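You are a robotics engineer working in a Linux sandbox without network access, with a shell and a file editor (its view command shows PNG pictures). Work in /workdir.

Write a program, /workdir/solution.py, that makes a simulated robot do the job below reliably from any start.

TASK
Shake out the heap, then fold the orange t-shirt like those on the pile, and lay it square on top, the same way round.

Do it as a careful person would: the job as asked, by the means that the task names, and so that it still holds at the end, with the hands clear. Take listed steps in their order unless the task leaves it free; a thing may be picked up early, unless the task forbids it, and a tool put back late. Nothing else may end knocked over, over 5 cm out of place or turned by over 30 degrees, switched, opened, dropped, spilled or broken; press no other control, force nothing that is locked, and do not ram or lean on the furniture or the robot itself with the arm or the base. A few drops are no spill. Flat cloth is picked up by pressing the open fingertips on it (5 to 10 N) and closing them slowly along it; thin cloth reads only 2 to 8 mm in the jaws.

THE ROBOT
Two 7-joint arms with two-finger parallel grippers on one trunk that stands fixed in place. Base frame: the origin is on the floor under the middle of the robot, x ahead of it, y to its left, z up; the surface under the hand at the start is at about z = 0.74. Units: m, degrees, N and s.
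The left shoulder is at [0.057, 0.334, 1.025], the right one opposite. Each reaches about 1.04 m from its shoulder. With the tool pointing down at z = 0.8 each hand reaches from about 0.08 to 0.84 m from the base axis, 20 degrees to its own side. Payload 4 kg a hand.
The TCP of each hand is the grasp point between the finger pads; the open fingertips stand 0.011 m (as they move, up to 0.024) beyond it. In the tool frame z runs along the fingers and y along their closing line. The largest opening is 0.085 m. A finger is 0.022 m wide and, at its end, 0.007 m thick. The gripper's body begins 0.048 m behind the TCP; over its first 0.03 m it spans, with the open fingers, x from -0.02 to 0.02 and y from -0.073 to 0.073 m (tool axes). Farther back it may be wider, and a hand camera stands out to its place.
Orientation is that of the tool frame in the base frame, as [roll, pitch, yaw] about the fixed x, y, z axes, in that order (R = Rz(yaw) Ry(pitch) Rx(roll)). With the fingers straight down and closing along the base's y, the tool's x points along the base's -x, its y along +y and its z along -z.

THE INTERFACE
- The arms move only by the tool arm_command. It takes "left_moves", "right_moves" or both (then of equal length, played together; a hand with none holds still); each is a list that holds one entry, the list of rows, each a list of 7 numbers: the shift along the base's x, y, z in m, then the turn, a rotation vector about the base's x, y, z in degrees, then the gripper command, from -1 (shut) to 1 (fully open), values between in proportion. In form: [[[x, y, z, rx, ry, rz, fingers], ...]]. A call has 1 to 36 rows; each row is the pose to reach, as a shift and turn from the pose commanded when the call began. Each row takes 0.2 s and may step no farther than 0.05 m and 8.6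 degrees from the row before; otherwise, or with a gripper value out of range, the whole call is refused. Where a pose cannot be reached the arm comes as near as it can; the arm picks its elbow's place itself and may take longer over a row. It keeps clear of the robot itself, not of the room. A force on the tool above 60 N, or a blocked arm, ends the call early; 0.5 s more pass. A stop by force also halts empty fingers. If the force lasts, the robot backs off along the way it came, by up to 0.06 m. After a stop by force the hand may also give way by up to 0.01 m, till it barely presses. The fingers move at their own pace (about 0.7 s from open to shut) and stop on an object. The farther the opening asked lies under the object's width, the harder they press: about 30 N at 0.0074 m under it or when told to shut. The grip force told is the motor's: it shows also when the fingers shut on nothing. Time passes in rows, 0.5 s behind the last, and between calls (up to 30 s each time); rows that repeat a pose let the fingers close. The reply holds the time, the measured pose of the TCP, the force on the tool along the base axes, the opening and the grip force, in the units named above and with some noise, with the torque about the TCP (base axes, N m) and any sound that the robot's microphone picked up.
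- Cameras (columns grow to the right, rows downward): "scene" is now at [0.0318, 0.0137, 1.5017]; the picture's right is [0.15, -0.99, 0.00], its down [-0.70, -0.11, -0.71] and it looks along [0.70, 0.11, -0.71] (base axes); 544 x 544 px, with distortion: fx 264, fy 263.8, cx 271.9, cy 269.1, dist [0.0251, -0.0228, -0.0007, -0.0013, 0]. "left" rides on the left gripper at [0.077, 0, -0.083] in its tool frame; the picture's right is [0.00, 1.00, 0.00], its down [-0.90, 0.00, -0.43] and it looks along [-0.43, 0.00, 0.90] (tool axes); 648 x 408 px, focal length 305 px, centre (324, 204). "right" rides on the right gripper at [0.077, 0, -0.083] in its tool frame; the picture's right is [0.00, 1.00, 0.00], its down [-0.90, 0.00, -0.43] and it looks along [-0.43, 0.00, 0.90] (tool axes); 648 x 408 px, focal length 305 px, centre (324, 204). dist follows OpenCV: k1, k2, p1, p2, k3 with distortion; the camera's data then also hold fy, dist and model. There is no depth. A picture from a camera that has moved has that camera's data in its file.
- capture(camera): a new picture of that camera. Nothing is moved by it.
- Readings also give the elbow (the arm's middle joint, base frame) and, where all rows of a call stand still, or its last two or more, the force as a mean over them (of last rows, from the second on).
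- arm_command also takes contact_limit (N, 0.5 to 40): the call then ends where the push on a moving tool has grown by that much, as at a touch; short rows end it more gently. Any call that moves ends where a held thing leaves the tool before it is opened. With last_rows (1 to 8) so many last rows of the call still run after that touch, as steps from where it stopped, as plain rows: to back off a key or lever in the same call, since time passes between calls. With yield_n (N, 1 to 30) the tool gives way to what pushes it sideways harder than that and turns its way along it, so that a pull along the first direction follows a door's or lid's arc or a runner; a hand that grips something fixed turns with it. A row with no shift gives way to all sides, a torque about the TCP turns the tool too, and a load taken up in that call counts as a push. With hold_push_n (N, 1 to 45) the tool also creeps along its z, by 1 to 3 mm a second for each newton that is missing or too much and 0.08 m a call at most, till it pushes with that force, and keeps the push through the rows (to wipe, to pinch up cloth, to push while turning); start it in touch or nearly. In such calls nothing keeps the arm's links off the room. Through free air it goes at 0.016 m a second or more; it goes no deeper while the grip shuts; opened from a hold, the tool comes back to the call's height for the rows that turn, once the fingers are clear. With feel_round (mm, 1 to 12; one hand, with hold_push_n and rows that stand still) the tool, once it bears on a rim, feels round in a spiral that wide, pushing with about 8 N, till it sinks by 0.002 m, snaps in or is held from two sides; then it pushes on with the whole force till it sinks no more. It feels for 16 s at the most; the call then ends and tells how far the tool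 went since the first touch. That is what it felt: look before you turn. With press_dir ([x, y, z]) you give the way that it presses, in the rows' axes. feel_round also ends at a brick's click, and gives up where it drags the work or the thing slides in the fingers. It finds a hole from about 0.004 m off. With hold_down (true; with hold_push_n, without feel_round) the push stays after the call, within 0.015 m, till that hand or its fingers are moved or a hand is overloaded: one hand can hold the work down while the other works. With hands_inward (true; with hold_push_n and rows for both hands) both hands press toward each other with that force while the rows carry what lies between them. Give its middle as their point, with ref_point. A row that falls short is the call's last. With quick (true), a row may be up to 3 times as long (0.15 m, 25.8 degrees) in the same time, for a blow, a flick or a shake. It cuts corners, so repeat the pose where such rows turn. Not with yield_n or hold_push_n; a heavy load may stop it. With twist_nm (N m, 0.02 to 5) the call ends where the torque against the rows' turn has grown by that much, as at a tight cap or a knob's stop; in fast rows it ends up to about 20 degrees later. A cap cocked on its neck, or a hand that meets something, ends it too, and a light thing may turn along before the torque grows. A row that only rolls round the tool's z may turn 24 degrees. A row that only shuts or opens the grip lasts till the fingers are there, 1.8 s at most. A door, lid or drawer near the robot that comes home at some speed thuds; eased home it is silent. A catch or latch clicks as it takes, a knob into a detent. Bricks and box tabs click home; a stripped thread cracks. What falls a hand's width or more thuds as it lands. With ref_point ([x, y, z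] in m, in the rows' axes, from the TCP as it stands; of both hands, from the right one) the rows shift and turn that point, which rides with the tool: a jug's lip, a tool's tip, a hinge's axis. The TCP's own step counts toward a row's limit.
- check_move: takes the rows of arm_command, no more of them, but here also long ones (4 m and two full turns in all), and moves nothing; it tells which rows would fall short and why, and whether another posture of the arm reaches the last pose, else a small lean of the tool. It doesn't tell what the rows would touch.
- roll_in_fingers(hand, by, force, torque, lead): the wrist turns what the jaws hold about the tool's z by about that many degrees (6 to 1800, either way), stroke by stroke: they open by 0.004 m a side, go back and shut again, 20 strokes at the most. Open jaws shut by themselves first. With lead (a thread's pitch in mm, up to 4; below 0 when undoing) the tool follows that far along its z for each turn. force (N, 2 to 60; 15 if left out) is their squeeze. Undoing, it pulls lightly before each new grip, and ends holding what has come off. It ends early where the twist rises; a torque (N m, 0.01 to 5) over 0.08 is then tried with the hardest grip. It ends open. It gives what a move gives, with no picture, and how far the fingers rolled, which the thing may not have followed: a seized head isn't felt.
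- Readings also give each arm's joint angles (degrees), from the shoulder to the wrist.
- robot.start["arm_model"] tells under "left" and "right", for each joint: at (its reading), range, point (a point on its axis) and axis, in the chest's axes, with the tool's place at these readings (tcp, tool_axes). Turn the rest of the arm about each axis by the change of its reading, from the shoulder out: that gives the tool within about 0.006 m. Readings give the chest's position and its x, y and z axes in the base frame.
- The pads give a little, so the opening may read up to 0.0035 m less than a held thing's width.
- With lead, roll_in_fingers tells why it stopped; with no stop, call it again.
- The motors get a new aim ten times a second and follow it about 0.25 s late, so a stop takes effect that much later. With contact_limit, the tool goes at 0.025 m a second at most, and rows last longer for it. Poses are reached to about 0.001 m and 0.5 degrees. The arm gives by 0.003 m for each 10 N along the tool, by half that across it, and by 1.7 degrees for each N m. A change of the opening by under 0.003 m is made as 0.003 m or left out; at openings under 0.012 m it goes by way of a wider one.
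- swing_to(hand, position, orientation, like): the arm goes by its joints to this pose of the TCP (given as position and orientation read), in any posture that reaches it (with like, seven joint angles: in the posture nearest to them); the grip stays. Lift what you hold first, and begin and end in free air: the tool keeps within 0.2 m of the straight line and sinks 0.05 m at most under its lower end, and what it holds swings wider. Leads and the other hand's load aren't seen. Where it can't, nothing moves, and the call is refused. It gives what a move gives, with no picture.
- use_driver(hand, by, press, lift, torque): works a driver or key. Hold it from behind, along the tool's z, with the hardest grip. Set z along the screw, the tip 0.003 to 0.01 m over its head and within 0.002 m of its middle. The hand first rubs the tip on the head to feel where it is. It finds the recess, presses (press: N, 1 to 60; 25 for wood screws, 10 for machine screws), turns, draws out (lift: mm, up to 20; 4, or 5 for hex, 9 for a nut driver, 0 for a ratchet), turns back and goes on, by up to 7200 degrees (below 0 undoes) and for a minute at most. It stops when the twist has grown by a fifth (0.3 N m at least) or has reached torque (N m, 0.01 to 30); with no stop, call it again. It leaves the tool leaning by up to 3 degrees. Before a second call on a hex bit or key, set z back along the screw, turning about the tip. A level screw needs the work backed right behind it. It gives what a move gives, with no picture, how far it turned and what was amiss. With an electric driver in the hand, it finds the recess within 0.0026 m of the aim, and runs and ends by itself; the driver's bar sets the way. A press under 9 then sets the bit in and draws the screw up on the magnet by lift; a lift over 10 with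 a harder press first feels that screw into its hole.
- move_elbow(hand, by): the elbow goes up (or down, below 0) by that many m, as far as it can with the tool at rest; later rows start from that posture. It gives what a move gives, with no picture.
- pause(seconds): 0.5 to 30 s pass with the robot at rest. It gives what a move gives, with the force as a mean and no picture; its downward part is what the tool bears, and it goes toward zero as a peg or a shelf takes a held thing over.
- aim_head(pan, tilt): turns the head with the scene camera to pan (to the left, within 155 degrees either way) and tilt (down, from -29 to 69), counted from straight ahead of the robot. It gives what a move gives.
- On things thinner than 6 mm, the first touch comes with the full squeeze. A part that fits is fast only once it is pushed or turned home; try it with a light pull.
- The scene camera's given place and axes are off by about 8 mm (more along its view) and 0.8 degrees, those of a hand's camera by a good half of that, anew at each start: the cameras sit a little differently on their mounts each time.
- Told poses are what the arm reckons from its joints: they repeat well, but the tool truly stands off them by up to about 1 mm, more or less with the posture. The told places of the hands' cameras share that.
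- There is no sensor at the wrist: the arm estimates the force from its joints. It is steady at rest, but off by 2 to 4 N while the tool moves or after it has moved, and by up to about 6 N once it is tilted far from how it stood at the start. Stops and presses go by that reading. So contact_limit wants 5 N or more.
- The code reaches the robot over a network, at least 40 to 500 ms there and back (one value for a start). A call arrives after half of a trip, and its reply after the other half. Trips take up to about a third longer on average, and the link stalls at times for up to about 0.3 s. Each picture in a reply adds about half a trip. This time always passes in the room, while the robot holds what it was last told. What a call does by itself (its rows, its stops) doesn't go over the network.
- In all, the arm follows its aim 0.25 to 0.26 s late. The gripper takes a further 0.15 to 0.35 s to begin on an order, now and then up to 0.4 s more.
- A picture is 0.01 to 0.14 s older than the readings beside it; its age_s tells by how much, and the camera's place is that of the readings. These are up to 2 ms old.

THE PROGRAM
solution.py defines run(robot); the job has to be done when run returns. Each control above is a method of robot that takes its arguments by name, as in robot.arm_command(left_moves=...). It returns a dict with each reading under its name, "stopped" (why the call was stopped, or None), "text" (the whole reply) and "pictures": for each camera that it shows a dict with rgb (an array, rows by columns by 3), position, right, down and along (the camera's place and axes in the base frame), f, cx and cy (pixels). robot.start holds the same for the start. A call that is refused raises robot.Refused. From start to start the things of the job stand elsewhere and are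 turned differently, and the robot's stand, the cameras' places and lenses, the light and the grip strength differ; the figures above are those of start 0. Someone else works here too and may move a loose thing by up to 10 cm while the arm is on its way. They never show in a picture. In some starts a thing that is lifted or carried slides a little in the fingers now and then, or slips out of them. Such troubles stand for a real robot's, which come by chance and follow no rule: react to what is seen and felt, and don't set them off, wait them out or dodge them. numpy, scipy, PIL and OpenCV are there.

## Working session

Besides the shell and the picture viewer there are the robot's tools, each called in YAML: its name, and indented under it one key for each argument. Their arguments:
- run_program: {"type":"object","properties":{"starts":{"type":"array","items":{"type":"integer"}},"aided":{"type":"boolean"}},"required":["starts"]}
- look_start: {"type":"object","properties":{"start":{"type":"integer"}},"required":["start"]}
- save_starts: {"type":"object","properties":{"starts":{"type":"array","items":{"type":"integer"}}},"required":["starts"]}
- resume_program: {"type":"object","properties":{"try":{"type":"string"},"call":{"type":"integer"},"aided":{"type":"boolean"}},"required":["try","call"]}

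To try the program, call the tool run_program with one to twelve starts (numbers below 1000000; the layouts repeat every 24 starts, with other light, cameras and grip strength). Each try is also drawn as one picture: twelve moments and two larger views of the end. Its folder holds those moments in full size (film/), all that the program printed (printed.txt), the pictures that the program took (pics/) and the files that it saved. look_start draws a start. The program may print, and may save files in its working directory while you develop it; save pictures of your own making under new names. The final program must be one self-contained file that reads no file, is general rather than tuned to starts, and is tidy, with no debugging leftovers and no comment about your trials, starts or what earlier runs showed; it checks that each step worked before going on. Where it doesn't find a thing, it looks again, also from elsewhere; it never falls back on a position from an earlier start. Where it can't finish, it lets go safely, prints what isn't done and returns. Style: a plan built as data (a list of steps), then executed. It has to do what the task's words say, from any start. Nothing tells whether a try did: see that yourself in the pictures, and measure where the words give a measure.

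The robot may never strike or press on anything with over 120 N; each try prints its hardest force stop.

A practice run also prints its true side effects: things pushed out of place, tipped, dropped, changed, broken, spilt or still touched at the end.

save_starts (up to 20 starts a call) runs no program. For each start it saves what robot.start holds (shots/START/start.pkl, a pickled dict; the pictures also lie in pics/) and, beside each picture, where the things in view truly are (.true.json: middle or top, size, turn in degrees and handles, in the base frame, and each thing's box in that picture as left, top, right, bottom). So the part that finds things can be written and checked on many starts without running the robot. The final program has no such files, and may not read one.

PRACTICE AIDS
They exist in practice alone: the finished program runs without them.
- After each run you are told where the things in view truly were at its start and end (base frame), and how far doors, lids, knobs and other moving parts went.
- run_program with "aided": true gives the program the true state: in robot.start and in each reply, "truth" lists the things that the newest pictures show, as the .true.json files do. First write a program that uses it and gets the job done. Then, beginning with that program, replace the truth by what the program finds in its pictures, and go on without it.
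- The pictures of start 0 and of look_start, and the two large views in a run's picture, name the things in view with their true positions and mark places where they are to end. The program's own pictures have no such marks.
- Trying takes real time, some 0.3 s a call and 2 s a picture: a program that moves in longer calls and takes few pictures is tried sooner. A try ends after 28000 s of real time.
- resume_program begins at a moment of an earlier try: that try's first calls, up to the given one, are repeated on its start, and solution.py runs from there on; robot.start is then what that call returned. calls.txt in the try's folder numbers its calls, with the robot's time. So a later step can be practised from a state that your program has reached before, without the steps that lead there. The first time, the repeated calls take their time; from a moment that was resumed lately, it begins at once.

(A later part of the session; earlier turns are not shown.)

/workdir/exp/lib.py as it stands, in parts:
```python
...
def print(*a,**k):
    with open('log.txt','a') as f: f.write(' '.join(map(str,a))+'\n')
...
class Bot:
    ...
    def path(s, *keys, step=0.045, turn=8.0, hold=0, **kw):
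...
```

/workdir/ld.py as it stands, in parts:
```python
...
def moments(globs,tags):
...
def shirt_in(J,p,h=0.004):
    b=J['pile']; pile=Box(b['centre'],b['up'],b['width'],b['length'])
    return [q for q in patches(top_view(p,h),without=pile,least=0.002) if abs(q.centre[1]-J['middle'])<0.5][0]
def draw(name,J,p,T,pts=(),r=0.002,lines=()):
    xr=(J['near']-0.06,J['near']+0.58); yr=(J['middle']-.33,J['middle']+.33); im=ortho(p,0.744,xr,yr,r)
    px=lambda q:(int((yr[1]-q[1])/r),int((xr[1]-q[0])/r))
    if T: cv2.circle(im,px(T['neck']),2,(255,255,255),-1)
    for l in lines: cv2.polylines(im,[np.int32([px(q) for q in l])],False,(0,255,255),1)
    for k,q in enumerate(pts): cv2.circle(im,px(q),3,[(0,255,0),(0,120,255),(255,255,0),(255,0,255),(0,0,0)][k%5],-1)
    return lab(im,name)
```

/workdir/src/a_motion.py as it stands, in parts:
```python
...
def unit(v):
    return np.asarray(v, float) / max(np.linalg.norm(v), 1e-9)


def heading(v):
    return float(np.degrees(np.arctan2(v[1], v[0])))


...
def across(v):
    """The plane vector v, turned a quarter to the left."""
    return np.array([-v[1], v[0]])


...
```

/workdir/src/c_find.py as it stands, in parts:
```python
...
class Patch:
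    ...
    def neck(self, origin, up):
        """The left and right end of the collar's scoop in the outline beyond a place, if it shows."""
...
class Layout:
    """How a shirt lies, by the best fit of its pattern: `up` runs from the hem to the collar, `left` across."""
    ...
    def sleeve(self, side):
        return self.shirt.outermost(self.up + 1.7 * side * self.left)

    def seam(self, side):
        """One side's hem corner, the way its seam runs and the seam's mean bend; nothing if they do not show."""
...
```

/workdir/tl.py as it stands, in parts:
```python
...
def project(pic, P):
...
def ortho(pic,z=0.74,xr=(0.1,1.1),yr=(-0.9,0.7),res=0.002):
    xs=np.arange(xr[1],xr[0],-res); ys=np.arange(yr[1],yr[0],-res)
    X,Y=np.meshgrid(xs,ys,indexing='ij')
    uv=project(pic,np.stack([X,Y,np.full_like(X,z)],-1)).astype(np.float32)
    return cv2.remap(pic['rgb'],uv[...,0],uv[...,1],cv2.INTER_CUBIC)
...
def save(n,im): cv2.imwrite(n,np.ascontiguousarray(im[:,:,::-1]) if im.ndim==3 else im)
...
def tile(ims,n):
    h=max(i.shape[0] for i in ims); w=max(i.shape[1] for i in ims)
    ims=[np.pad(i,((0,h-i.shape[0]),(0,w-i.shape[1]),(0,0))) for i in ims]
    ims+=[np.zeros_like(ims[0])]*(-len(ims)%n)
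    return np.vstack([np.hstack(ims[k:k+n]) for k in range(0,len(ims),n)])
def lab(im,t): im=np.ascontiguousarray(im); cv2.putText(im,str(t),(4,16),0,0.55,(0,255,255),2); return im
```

View /workdir/view/a.png

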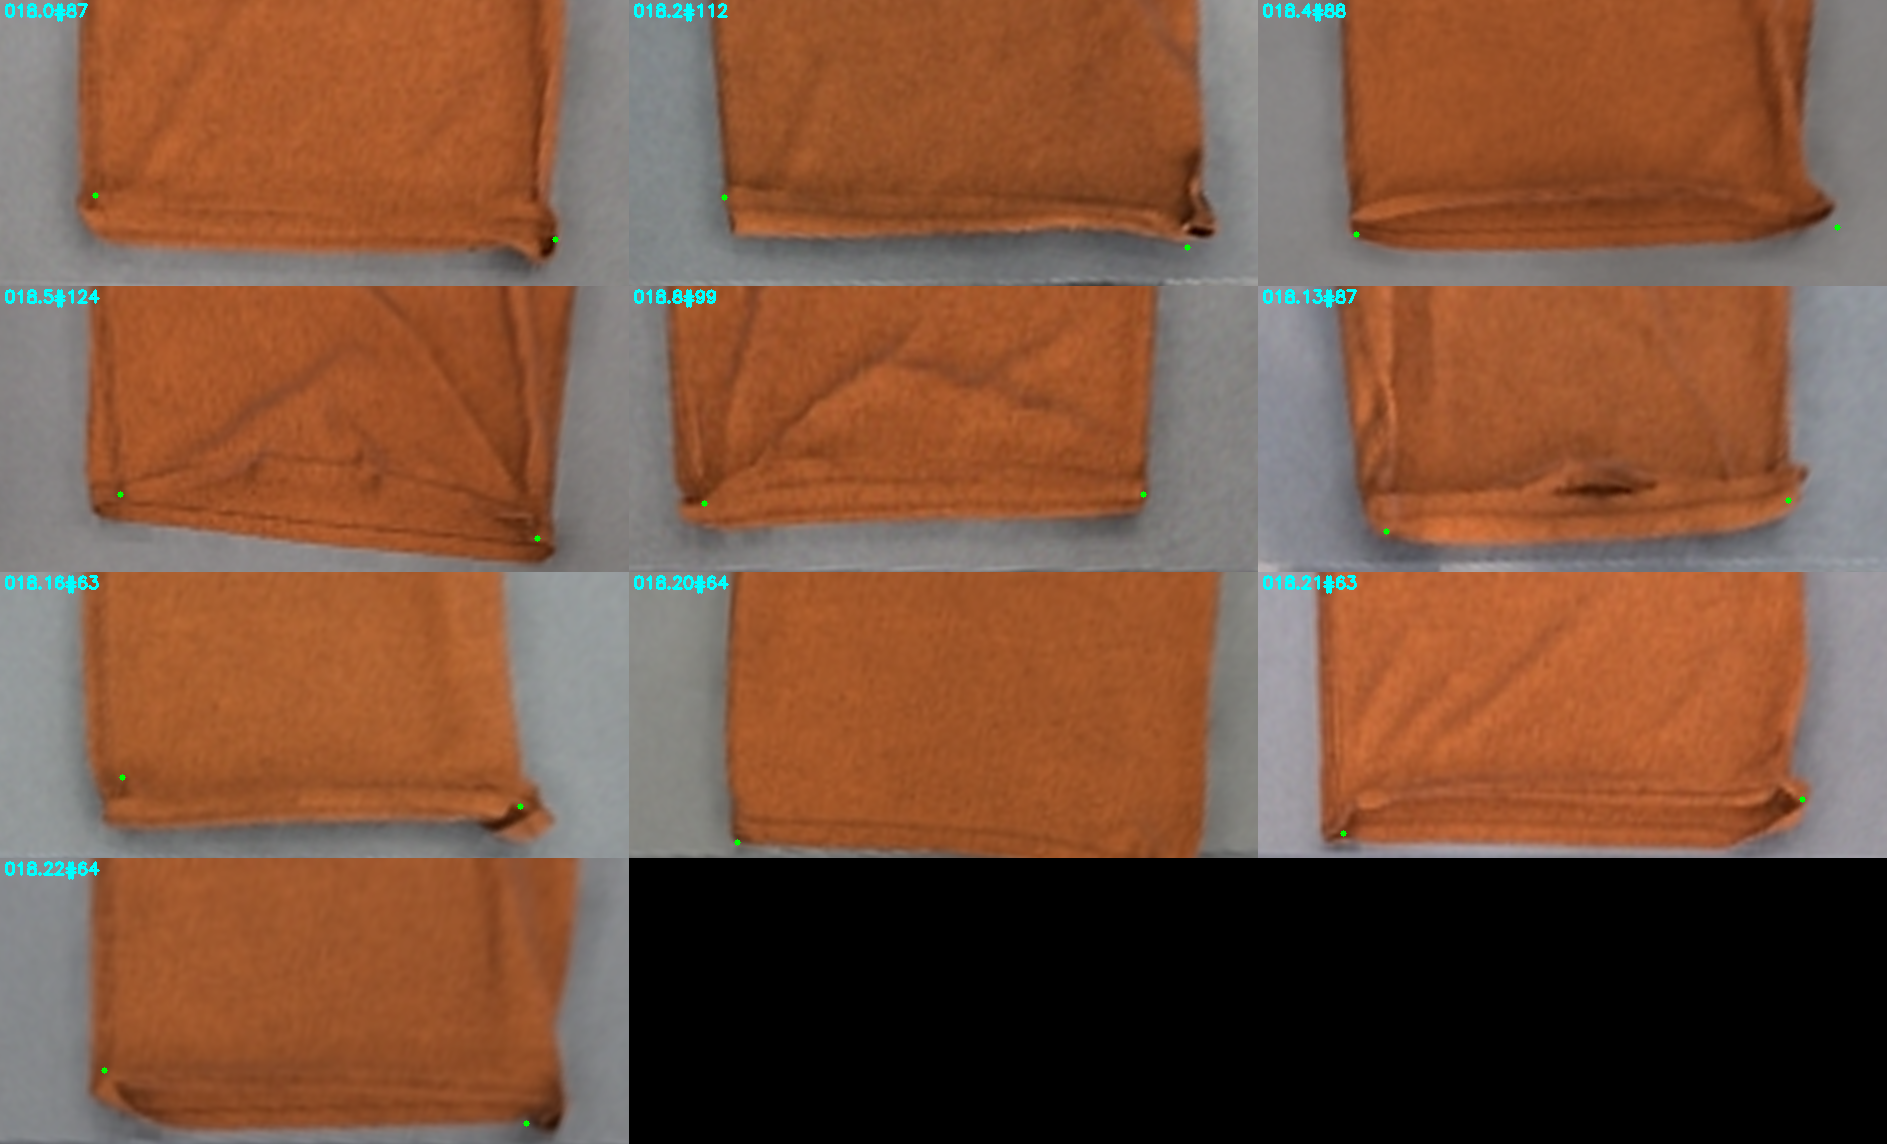

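```bash
cd /workdir; cat > /tmp/h2.py <<'EOF'
import sys; sys.path.insert(0,'/workdir')
from ld import *
from tl import *
ims=[]; M=list(moments(sys.argv[1],'hang,laid,fold1'))
for (n,J,p,T),(n2,J2,p2,T2) in zip(M,M[1:]):
    if not T or not T2: continue
    oc=np.array(T['own_corners']); oc2=np.array(T2['own_corners'])
    if oc[:,2].max()<1.0 or oc2[:,2].max()>0.85: continue
    up=np.array(T2['neck'][:2])-oc2[:2,:2].mean(0)
    if abs(heading(up)+90)>30 or T2['lies_open']<0.65: continue
    lo=oc[np.argmin(oc[:2,2])]; hi=oc[np.argmax(oc[:2,2])]
    print(n,'low corner - high corner',np.round(lo-hi,3),'laid',np.round(oc2[np.argmin(oc[:2,2])]-oc2[np.argmax(oc[:2,2])],3),T2['lies_open'])
    c=project(p,oc.mean(0)); x,y=np.clip(np.int32(c)-130,0,544-260); im=p['rgb'].copy()
    for q in oc[:2]: cv2.circle(im,np.int32(project(p,q)).tolist(),2,(0,255,0),-1)
    ims.append(lab(cv2.resize(im[y:y+260,x:x+260],(236,236),interpolation=cv2.INTER_AREA),n))
    ims.append(cv2.resize(draw(n2,J2,p2,T2,[oc2[0],oc2[1]],0.0028),(236,236)))
save('/workdir/view/a.png',tile(ims,8))
EOF
python /tmp/h2.py '017_*,018_*'
```

```text
017.4#119 low corner - high corner [-0.013  0.012 -0.304] laid [ 0.296  0.025 -0.013] 0.85
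017.8#81 low corner - high corner [-0.005 -0.071 -0.259] laid [ 0.249 -0.073  0.   ] 0.74
017.13#106 low corner - high corner [-0.04  -0.086 -0.299] laid [ 0.204 -0.094 -0.007] 0.66
017.13#117 low corner - high corner [-0.011  0.011 -0.26 ] laid [ 0.259  0.011 -0.004] 0.67
017.13#129 low corner - high corner [-0.009  0.    -0.313] laid [ 0.307  0.015 -0.012] 0.85
017.13#142 low corner - high corner [-0.019 -0.001 -0.191] laid [ 0.185  0.    -0.005] 0.73
017.16#144 low corner - high corner [-0.047 -0.002 -0.202] laid [ 0.193 -0.005 -0.012] 0.73
017.20#106 low corner - high corner [-0.046  0.028 -0.311] laid [ 0.242  0.043 -0.013] 0.78
017.21#69 low corner - high corner [-0.023  0.001 -0.323] laid [0.284 0.027 0.012] 0.86
017.21#81 low corner - high corner [-0.008 -0.009 -0.332] laid [ 0.336  0.01  -0.002] 0.86
017.21#93 low corner - high corner [-0.025 -0.014 -0.207] laid [ 0.209 -0.013 -0.011] 0.75
017.22#132 low corner - high corner [-0.013 -0.175 -0.17 ] laid [ 0.203 -0.128 -0.034] 0.65
018.0#93 low corner - high corner [-0.09   0.035 -0.262] laid [ 0.241  0.054 -0.03 ] 0.73
018.2#118 low corner - high corner [-0.103  0.029 -0.239] laid [ 0.155  0.042 -0.032] 0.72
018.4#94 low corner - high corner [-0.047 -0.024 -0.27 ] laid [ 0.231 -0.057 -0.009] 0.76
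018.4#110 low corner - high corner [-0.007 -0.017 -0.242] laid [ 0.236  0.    -0.004] 0.82
018.4#123 low corner - high corner [-0.014 -0.028 -0.218] laid [ 0.214 -0.015 -0.003] 0.81
018.5#81 low corner - high corner [-0.007  0.012 -0.063] laid [0.079 0.007 0.005] 0.68
018.5#93 low corner - high corner [ 0.002 -0.024 -0.087] laid [ 0.111 -0.016  0.   ] 0.73
018.5#129 low corner - high corner [-0.044  0.01  -0.304] laid [ 0.287  0.029 -0.008] 0.82
018.8#105 low corner - high corner [-0.087  0.01  -0.219] laid [ 0.175  0.013 -0.042] 0.7
018.13#93 low corner - high corner [-0.055 -0.084 -0.271] laid [ 0.187 -0.065 -0.002] 0.75
018.14#81 low corner - high corner [-0.021 -0.004 -0.068] laid [0.084 0.004 0.   ] 0.66
018.14#93 low corner - high corner [-0.003 -0.03  -0.246] laid [ 0.258 -0.01   0.001] 0.87
018.16#69 low corner - high corner [-0.032  0.035 -0.311] laid [0.3   0.064 0.009] 0.85
018.16#81 low corner - high corner [-0.011  0.002 -0.314] laid [ 0.31   0.027 -0.005] 0.89
018.16#93 low corner - high corner [-0.029 -0.005 -0.219] laid [ 0.231 -0.004 -0.011] 0.77
018.20#70 low corner - high corner [-0.029  0.016 -0.222] laid [ 0.224  0.02  -0.01 ] 0.77
018.21#69 low corner - high corner [-0.074 -0.017 -0.25 ] laid [ 0.199 -0.014 -0.023] 0.76
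018.22#70 low corner - high corner [-0.05   0.014 -0.275] laid [ 0.266  0.013 -0.018] 0.76
```

View /workdir/view/a.png

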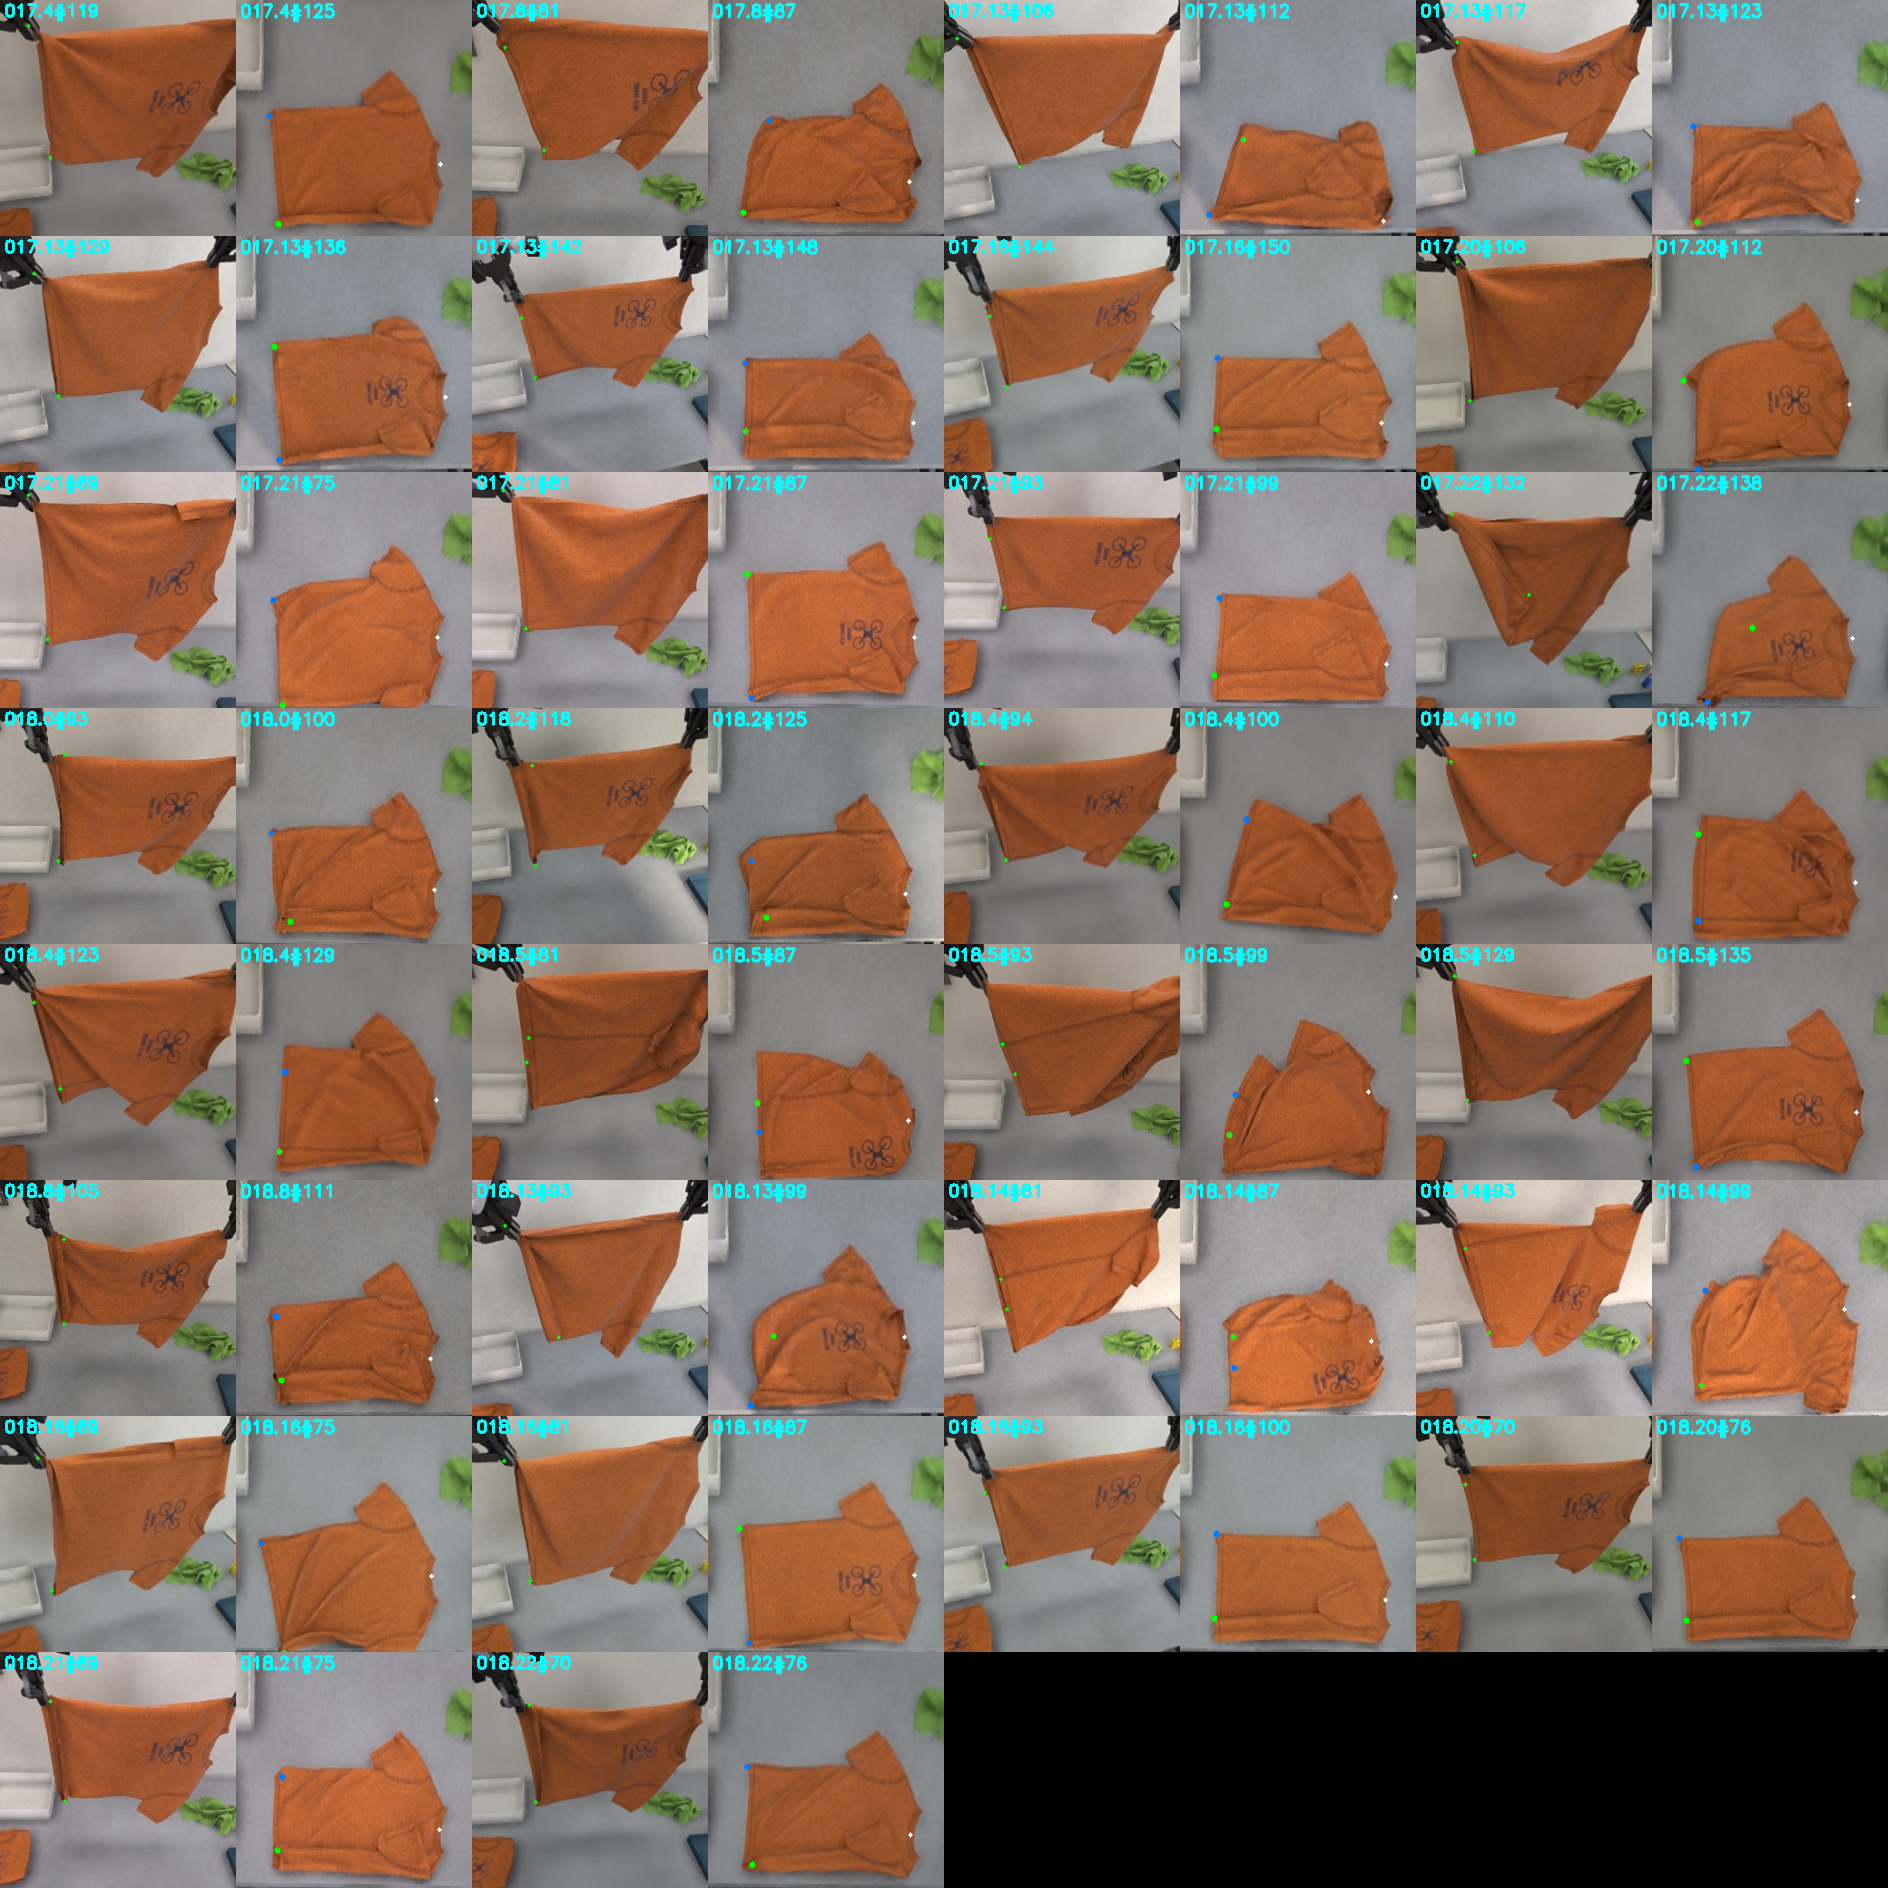

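```bash
cd /workdir; cat /tmp/mkD.py; cat /tmp/v6.py; python /tmp/mkD.py '018_*' /tmp/D18.pkl; cat > /tmp/s1.py <<'EOF'
import sys; sys.path.insert(0,'/workdir')
from ld import *
log=lambda *a:None
for n,J,p,T in moments('017_*,018_*','laid,fold1'):
    if not T or n.startswith('018.18#') and int(n.split('#')[1])>63: continue
    oc=np.array(T['own_corners'])[:,:2]; up=unit(np.array(T['neck'][:2])-oc[:2].mean(0))
    sh=shirt_in(J,p,0.005); L=Layout(sh,up); t=heading(L.up)
    if not -125<t<30: continue
    s=L.seam(1)
    if s is None: print(n,f"t{t:.0f} a{sh.area:.3f} open{T['lies_open']} no seam"); continue
    c,u,b=s; sl=L.sleeve(1); out=across(u)
    nk=sh.neck(L.centre+0.08*L.up,L.up)
    print(n,f"t{t:.0f} a{sh.area:.3f} open{T['lies_open']} roll{np.linalg.norm(oc[:2]-c,axis=1).min():.3f} bend{b:.4f} sleeve along{(sl-c)@u:.3f} out{(sl-c)@out:.3f} d{np.linalg.norm(sl-c):.3f} tiperr{np.linalg.norm(oc[2:]-sl,axis=1).min():.3f} skew{heading(u)-t:.0f}", '' if not nk else f"neck along{(np.mean(nk,0)-c)@u:.3f} in{(c-np.mean(nk,0))@out:.3f}", 'P' if L.chest is not None else '')
EOF
python /tmp/s1.py
```

```text
import sys; sys.path.insert(0,'/workdir')
from ld import *
D=[dict(n=n,J=J,p=p,T=T) for n,J,p,T in moments(sys.argv[1],'laid')]
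pickle.dump(D,open(sys.argv[2],'wb')); print(len(D))
import sys,time; sys.path.insert(0,'/workdir')
import ld
from ld import *
exec(open('/workdir/src/e_job.py').read(),ld.__dict__)
out=[]; ld.log=lambda *a:out.append(' '.join(f'{x:.3f}' if isinstance(x,float) else str(x) for x in a))
D=sum([pickle.load(open(f,'rb')) for f in sys.argv[1].split(',')],[]); ims=[]; r=float(sys.argv[3]) if len(sys.argv)>3 else 0.004
NM={BY_HEM:'HEM',BY_TOP:'TOP',BY_LEFT_SIDE:'SIDE',BY_RIGHT_SIDE:'RS',BY_CREASE:'CREASE'}
for d in D[eval('slice('+(sys.argv[2] if len(sys.argv)>2 else 'None')+')')]:
    T=d['T']; H=np.array(T['own_corners'][:2])[:,:2]; ta=heading(np.array(T['neck'][:2])-H.mean(0))
    s=shirt_in(d['J'],d['p']); L=Layout(s,direction(90*round(ta/90))); out.clear()
    job=ld.Job.__new__(ld.Job); job.others=d['J'].get('others',[])
    opts=[(BY_CREASE,L.crease())]+L.holds()
    g,n=next(((g,NM[h]) for h,g in opts if job.can_take(g)),(None,''))
    if len(sys.argv)>4: print(d['n'],f'a{s.area:.3f} up{heading(L.up):.0f}/{ta:.0f}',n,[NM[h] for h,g_ in opts if g_],*out)
    tip=s.outermost(-TOWARD_ROBOT)
    if not g: n='T'+('L' if (tip-L.centre)@L.up<0 else 'R')
    ims.append(draw(d['n'][1:]+n,d['J'],d['p'],None,[g[0][0]] if g else [tip],r,[[p for p,_ in g]]+[[p-0.02*c,p+0.02*c] for p,c in g] if g else []))
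save('/workdir/view/a.png',tile(ims,int(2000/(0.66/r))))
60
017.0#76 t-84 a0.091 open0.51 roll0.096 bend0.0027 sleeve along0.237 out0.019 d0.238 tiperr0.225 skew4 neck along0.409 in0.253 
017.0#138 t-6 a0.161 open0.88 roll0.013 bend0.0042 sleeve along0.390 out0.024 d0.391 tiperr0.043 skew6 neck along0.449 in0.193 
017.2#79 t-30 a0.116 open0.58 roll0.014 bend0.0061 sleeve along0.389 out0.075 d0.396 tiperr0.023 skew-1 neck along0.462 in0.217 P
017.2#103 t-42 a0.113 open0.56 roll0.025 bend0.0183 sleeve along0.377 out-0.022 d0.378 tiperr0.028 skew22 neck along0.356 in0.329 
017.2#128 t-36 a0.112 open0.56 roll0.027 bend0.0151 sleeve along0.335 out0.060 d0.340 tiperr0.035 skew9 neck along0.412 in0.232 
017.4#88 t6 a0.143 open0.8 roll0.251 bend0.0063 sleeve along0.084 out0.014 d0.085 tiperr0.024 skew-30 neck along0.261 in0.047 
017.4#113 t-120 a0.109 open0.63 roll0.004 bend0.0083 sleeve along0.359 out0.099 d0.373 tiperr0.013 skew-0 neck along0.292 in0.182 
017.4#125 t-84 a0.152 open0.85 roll0.006 bend0.0102 sleeve along0.346 out0.098 d0.360 tiperr0.009 skew-4 neck along0.472 in0.159 
017.5#89 t-12 a0.175 open0.9 roll0.019 bend0.0009 sleeve along0.395 out0.080 d0.403 tiperr0.008 skew10  
017.5#101 t-6 a0.170 open0.87 roll0.015 bend0.0011 sleeve along0.421 out0.018 d0.422 tiperr0.054 skew13  
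017.5#113 t0 a0.171 open0.88 roll0.008 bend0.0012 sleeve along0.417 out0.033 d0.418 tiperr0.054 skew2  
017.5#138 t-84 a0.116 open0.63 roll0.002 bend0.0025 sleeve along0.382 out0.083 d0.391 tiperr0.006 skew4 neck along0.461 in0.200 
017.8#63 t0 a0.152 open0.8 roll0.009 bend0.0077 sleeve along0.421 out0.036 d0.422 tiperr0.053 skew1 neck along0.468 in0.167 P
017.8#87 t-96 a0.139 open0.74 no seam
017.8#112 t-42 a0.094 open0.52 roll0.015 bend0.0071 sleeve along0.365 out0.017 d0.366 tiperr0.006 skew25 neck along0.353 in0.272 
017.8#137 t-42 a0.107 open0.59 roll0.014 bend0.0085 sleeve along0.377 out0.053 d0.380 tiperr0.011 skew13 neck along0.412 in0.238 
017.13#87 t0 a0.145 open0.82 roll0.018 bend0.0023 sleeve along0.365 out0.043 d0.367 tiperr0.056 skew1  
017.13#112 t-108 a0.117 open0.66 roll0.038 bend0.0048 sleeve along0.367 out0.051 d0.370 tiperr0.026 skew9 neck along0.182 in0.246 
017.13#123 t-96 a0.117 open0.67 roll0.001 bend0.0044 sleeve along0.363 out0.077 d0.371 tiperr0.016 skew4 neck along0.463 in0.177 
017.13#136 t-84 a0.153 open0.85 roll0.008 bend0.0061 sleeve along0.383 out0.039 d0.385 tiperr0.029 skew-2 neck along0.472 in0.172 P
017.13#148 t-90 a0.128 open0.73 roll0.014 bend0.0025 sleeve along0.347 out0.059 d0.352 tiperr0.014 skew1 neck along0.464 in0.182 
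017.14#103 t24 a0.080 open0.45 no seam
017.16#101 t-120 a0.088 open0.49 roll0.031 bend0.0209 sleeve along0.311 out-0.046 d0.314 tiperr0.004 skew31 neck along0.114 in0.233 P
017.16#138 t6 a0.171 open0.9 roll0.006 bend0.0004 sleeve along0.421 out0.032 d0.422 tiperr0.071 skew-2 neck along0.490 in0.170 P
017.16#150 t-90 a0.135 open0.73 roll0.004 bend0.0008 sleeve along0.363 out0.104 d0.378 tiperr0.010 skew-2 neck along0.480 in0.164 
017.18#63 t-6 a0.131 open0.72 roll0.019 bend0.0009 sleeve along0.371 out0.023 d0.372 tiperr0.046 skew4  P
017.18#75 t0 a0.139 open0.75 roll0.025 bend0.0032 sleeve along0.374 out0.017 d0.374 tiperr0.048 skew4  P
017.18#87 t6 a0.149 open0.81 roll0.019 bend0.0071 sleeve along0.383 out0.030 d0.384 tiperr0.045 skew0  P
017.18#112 t-120 a0.105 open0.59 roll0.001 bend0.0122 sleeve along0.367 out0.100 d0.380 tiperr0.008 skew-2 neck along0.262 in0.201 
017.20#88 t0 a0.158 open0.85 roll0.012 bend0.0071 sleeve along0.395 out0.026 d0.396 tiperr0.061 skew6  
017.20#100 t0 a0.159 open0.87 roll0.016 bend0.0038 sleeve along0.380 out0.025 d0.380 tiperr0.057 skew7 neck along0.440 in0.187 
017.20#112 t-84 a0.141 open0.78 roll0.004 bend0.0209 sleeve along0.395 out0.022 d0.395 tiperr0.016 skew23  P
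017.20#137 t-42 a0.104 open0.59 roll0.007 bend0.0059 sleeve along0.368 out0.045 d0.371 tiperr0.010 skew16 neck along0.389 in0.246 
017.21#63 t0 a0.136 open0.73 roll0.017 bend0.0034 sleeve along0.402 out-0.001 d0.402 tiperr0.059 skew2 neck along0.431 in0.206 P
017.21#75 t-90 a0.159 open0.86 roll0.005 bend0.0136 sleeve along0.381 out0.043 d0.384 tiperr0.013 skew15 neck along0.438 in0.217 
017.21#87 t-90 a0.158 open0.86 roll0.005 bend0.0015 sleeve along0.373 out0.069 d0.379 tiperr0.009 skew2 neck along0.463 in0.201 P
017.21#99 t-96 a0.136 open0.75 roll0.014 bend0.0005 sleeve along0.355 out0.075 d0.362 tiperr0.009 skew3 neck along0.475 in0.176 
017.22#101 t-48 a0.087 open0.51 roll0.004 bend0.0017 sleeve along0.383 out-0.051 d0.386 tiperr0.013 skew19 neck along0.347 in0.337 P
017.22#126 t-42 a0.102 open0.59 roll0.033 bend0.0150 sleeve along0.346 out0.067 d0.352 tiperr0.007 skew11 neck along0.389 in0.217 
017.22#138 t-66 a0.114 open0.65 no seam
017.22#163 t-42 a0.102 open0.6 roll0.003 bend0.0070 sleeve along0.362 out0.057 d0.366 tiperr0.007 skew11 neck along0.402 in0.227 
018.0#87 t-6 a0.167 open0.87 roll0.021 bend0.0041 sleeve along0.412 out0.033 d0.413 tiperr0.047 skew5 neck along0.451 in0.170 P
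018.0#100 t-90 a0.139 open0.73 roll0.008 bend0.0021 sleeve along0.366 out0.078 d0.374 tiperr0.009 skew4 neck along0.457 in0.204 
018.2#89 t-42 a0.106 open0.6 roll0.007 bend0.0050 sleeve along0.385 out0.040 d0.387 tiperr0.011 skew12 neck along0.397 in0.257 P
018.2#112 t0 a0.157 open0.87 roll0.027 bend0.0059 sleeve along0.368 out0.042 d0.370 tiperr0.062 skew4 neck along0.435 in0.169 P
018.2#125 t-84 a0.131 open0.72 roll0.039 bend0.0242 sleeve along0.390 out0.071 d0.396 tiperr0.011 skew9 neck along0.444 in0.210 
018.4#88 t-6 a0.163 open0.9 roll0.006 bend0.0008 sleeve along0.388 out0.047 d0.391 tiperr0.041 skew8 neck along0.457 in0.162 P
018.4#100 t-102 a0.138 open0.76 roll0.059 bend0.0054 sleeve along0.263 out0.127 d0.292 tiperr0.019 skew-11 neck along0.464 in0.088 
018.4#104 t-102 a0.138 open0.76 roll0.060 bend0.0036 sleeve along0.263 out0.123 d0.290 tiperr0.019 skew-11 neck along0.461 in0.095 
018.4#117 t-90 a0.147 open0.82 roll0.052 bend0.0036 sleeve along0.271 out0.097 d0.288 tiperr0.013 skew-6 neck along0.445 in0.131 
018.4#129 t-90 a0.146 open0.81 roll0.073 bend0.0017 sleeve along0.273 out0.089 d0.287 tiperr0.006 skew-2 neck along0.428 in0.130 
018.5#75 t0 a0.137 open0.68 roll0.128 bend0.0060 sleeve along0.358 out-0.032 d0.359 tiperr0.156 skew0 neck along0.464 in0.171 
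018.5#87 t-102 a0.133 open0.68 roll0.140 bend0.0069 sleeve along0.340 out0.023 d0.341 tiperr0.036 skew4 neck along0.458 in0.173 P
018.5#99 t-72 a0.140 open0.73 roll0.124 bend0.0291 sleeve along0.167 out-0.007 d0.167 tiperr0.016 skew19 neck along0.222 in0.280 
018.5#124 t-18 a0.172 open0.87 roll0.020 bend0.0093 sleeve along0.431 out0.039 d0.433 tiperr0.040 skew16  
018.5#135 t-84 a0.157 open0.82 roll0.007 bend0.0118 sleeve along0.387 out0.098 d0.399 tiperr0.015 skew-1 neck along0.480 in0.191 P
018.8#99 t0 a0.161 open0.86 roll0.017 bend0.0044 sleeve along0.390 out0.019 d0.390 tiperr0.067 skew3 neck along0.450 in0.180 P
018.8#111 t-84 a0.131 open0.7 roll0.027 bend0.0027 sleeve along0.350 out0.092 d0.362 tiperr0.015 skew-1 neck along0.443 in0.175 
018.13#87 t0 a0.146 open0.81 roll0.004 bend0.0113 sleeve along0.356 out0.071 d0.362 tiperr0.008 skew6  
018.13#99 t-66 a0.135 open0.75 no seam
018.13#124 t-42 a0.099 open0.56 roll0.024 bend0.0250 sleeve along0.331 out0.101 d0.346 tiperr0.004 skew7 neck along0.412 in0.173 
018.14#75 t-6 a0.124 open0.64 roll0.123 bend0.0141 sleeve along0.374 out-0.023 d0.374 tiperr0.106 skew7 neck along0.411 in0.186 
018.14#87 t-90 a0.125 open0.66 roll0.049 bend0.0171 sleeve along0.323 out-0.001 d0.323 tiperr0.001 skew21  P
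018.14#99 t-78 a0.161 open0.87 no seam
018.14#124 t-48 a0.098 open0.54 roll0.013 bend0.0094 sleeve along0.375 out0.033 d0.376 tiperr0.001 skew20 neck along0.401 in0.251 
018.16#63 t0 a0.126 open0.68 roll0.032 bend0.0109 sleeve along0.399 out0.009 d0.399 tiperr0.057 skew3 neck along0.434 in0.197 P
018.16#75 t-84 a0.158 open0.85 roll0.009 bend0.0029 sleeve along0.367 out0.090 d0.378 tiperr0.003 skew4 neck along0.464 in0.192 
018.16#87 t-84 a0.164 open0.89 roll0.004 bend0.0069 sleeve along0.372 out0.103 d0.386 tiperr0.005 skew-3 neck along0.487 in0.165 P
018.16#100 t-90 a0.142 open0.77 roll0.004 bend0.0010 sleeve along0.362 out0.099 d0.376 tiperr0.005 skew-2 neck along0.486 in0.171 
018.20#64 t-6 a0.162 open0.88 roll0.007 bend0.0040 sleeve along0.414 out0.028 d0.415 tiperr0.040 skew5 neck along0.456 in0.198 P
018.20#76 t-84 a0.138 open0.77 roll0.004 bend0.0020 sleeve along0.353 out0.107 d0.369 tiperr0.014 skew-5 neck along0.486 in0.156 
018.21#63 t0 a0.162 open0.85 roll0.014 bend0.0016 sleeve along0.424 out0.020 d0.424 tiperr0.065 skew0 neck along0.461 in0.176 P
018.21#75 t-90 a0.141 open0.76 roll0.028 bend0.0014 sleeve along0.323 out0.103 d0.339 tiperr0.015 skew-2 neck along0.456 in0.160 
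018.22#64 t-6 a0.161 open0.84 roll0.017 bend0.0000 sleeve along0.402 out0.018 d0.402 tiperr0.052 skew6 neck along0.459 in0.195 P
018.22#76 t-90 a0.143 open0.76 roll0.005 bend0.0021 sleeve along0.353 out0.109 d0.369 tiperr0.016 skew-3 neck along0.484 in0.161 
```

```bash
cd /workdir; for d in old old2 old3; do echo "=== $d"; ls src/$d; grep -n -A22 -E "def (side|side_grips|far_side)\b" src/$d/*.py | cut -d- -f3- | head -40; done; cat /tmp/v9.py
```

```text
=== old
a_motion.py
b_vision.py
c_find.py
d_pattern.py
dev.py
e_job.py
f_steps.py
t1.py
t2.py
t3.py
t9.py
=== old2
a_motion.py
b_vision.py
c_find.py
d_pattern.py
dev.py
e_job.py
f_steps.py
t1.py
t2.py
t3.py
t9.py
x1.py
=== old3
a_motion.py
b_vision.py
c_find.py
d_pattern.py
dev.py
e_job.py
f_steps.py
t1.py
t2.py
t3.py
t9.py
x1.py
src/old3/c_find.py:146:    def side(self):
        """The left hem corner, the seam's direction and the left end of the neck, if the left side lies open."""
        corners = self.shirt.outline[self.shirt.corners()]
        neck = self.shirt.neck(self.centre if self.chest is None else self.chest, self.up)
        if neck is None or not len(corners) or self.shirt.area < 0.097:
            return None
        corner = corners[np.argmax(corners @ (self.left - self.up))]
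        seam = np.array([self.shirt.walk(corner, distance, self.up + self.left) for distance in np.linspace(0.03, 0.18, 11)])
        up = unit(seam[-1] - seam[0])
        along, inward = (neck[0] - corner) @ up, (corner - neck[0]) @ across(up)
        bent = np.abs((seam - corner) @ across(up)).mean()
        log("   side", along, inward, bent, heading(up), heading(neck[0] - neck[1]) - 90, self.chest is not None and (corner - self.chest) @ across(up))
        return (corner, up, neck[0]) if 0.34 < along < 0.5 and 0.05 < inward < 0.27 and bent < 0.014 else None


class Box:
    """A rectangle on the table; `up` runs along its length."""

    def __init__(self, centre, up, width, length):
        self.centre, self.up, self.left = np.asarray(centre, float), up, across(up)
        self.width, self.length = width, length

    def at(self, up, left):
exec(open('/workdir/mrun.py').read().split('def sim')[0])
def sim(s):
    _,f,px,py,yaw=pickle.load(open('/workdir/layouts.pkl','rb'))[s]
    r=Mock(); job=Job(r); job.picture=lambda c:dict(S['pictures']['scene'],camera='scene'); job.others=[]
    note_pile(job,Box([px,py],direction(yaw),0.205,0.235)); job.front=f; n=job.near=max(f+0.055,0.27); m=job.middle=job.pile_edge-0.325
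    for h in HANDS: job.arms.unwind(h)
    job.arms.home['right'][1]=min(m-.32,-.45); r.reset(); P=lambda x,y:np.array([n+x,m+y]); d=direction
    for name,hold,g in (('RS',BY_RIGHT_SIDE,[(P(.2,.19),d(0)),(P(.17,-.2),d(45))]),('topL',BY_TOP,[(P(0,.2),d(45)),(P(.45,.12),d(110))]),
            ('hemF',BY_HEM,[(P(.39,.17),d(-45)),(P(.39,-.17),d(45))]),('creaseH',BY_CREASE,[(P(0.02,.11),d(90)),(P(0.45,.11),d(90))]),
            ('topDl',BY_TOP,[(P(.35,.1),d(-60)),(P(0,-.23),d(-20))]),('topDr',BY_TOP,[(P(0,.23),d(20)),(P(.35,-.1),d(60))]),
            ('topH',BY_TOP,[(P(.42,.22),d(-30)),(P(.42,-.18),d(30))]),('topR',BY_TOP,[(P(.45,-.11),d(80)),(P(0,-.2),d(-45))]),
            ('sideH',BY_LEFT_SIDE,[(P(0.02,.15),d(45)),(P(0.42,.18),d(90))])):
        try: job.lift_and_lay(hold,g); r.report(f'{s} {name}')
        except Setback as e: print(s,name,'SETBACK',e); job.release(); r.reset()
for s in eval(sys.argv[1]): sim(s)
```

```bash
cd /workdir; cat > /tmp/h3.py <<'EOF'
import sys; sys.path.insert(0,'/workdir')
from ld import *
from tl import *
ims=[]
for n,J,p,T in moments(sys.argv[1],'fold2,pulled,fold3,over'):
    oc=np.array(T['own_corners']); c=np.mean([*oc,T['neck']],0)
    if oc[:,2].min()<0.76:
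        s=shirt_in(J,p,0.012); c=s.centre; r=0.0011; xr=(c[0]-.165,c[0]+.165); yr=(c[1]-.26,c[1]+.26); im=ortho(p,0.752,xr,yr,r)
        for q in [*oc[:2],T['neck']]: cv2.circle(im,(int((yr[1]-q[1])/r),int((xr[1]-q[0])/r)),3,(0,255,0),-1)
    else:
        x,y=np.int32(project(p,c+[0,0,0.05])); im=p['rgb'].copy()
        for q in [*oc[:2],T['neck']]: cv2.circle(im,np.int32(project(p,q)).tolist(),1,(0,255,0),-1)
        im=cv2.getRectSubPix(im,(157,100),(float(x),float(y)))
    ims.append(lab(cv2.resize(im,(472,300),interpolation=cv2.INTER_CUBIC),n))
save('/workdir/view/a.png',tile(ims,4))
EOF
python /tmp/h3.py '018_*'
```

```text
(no output)
```

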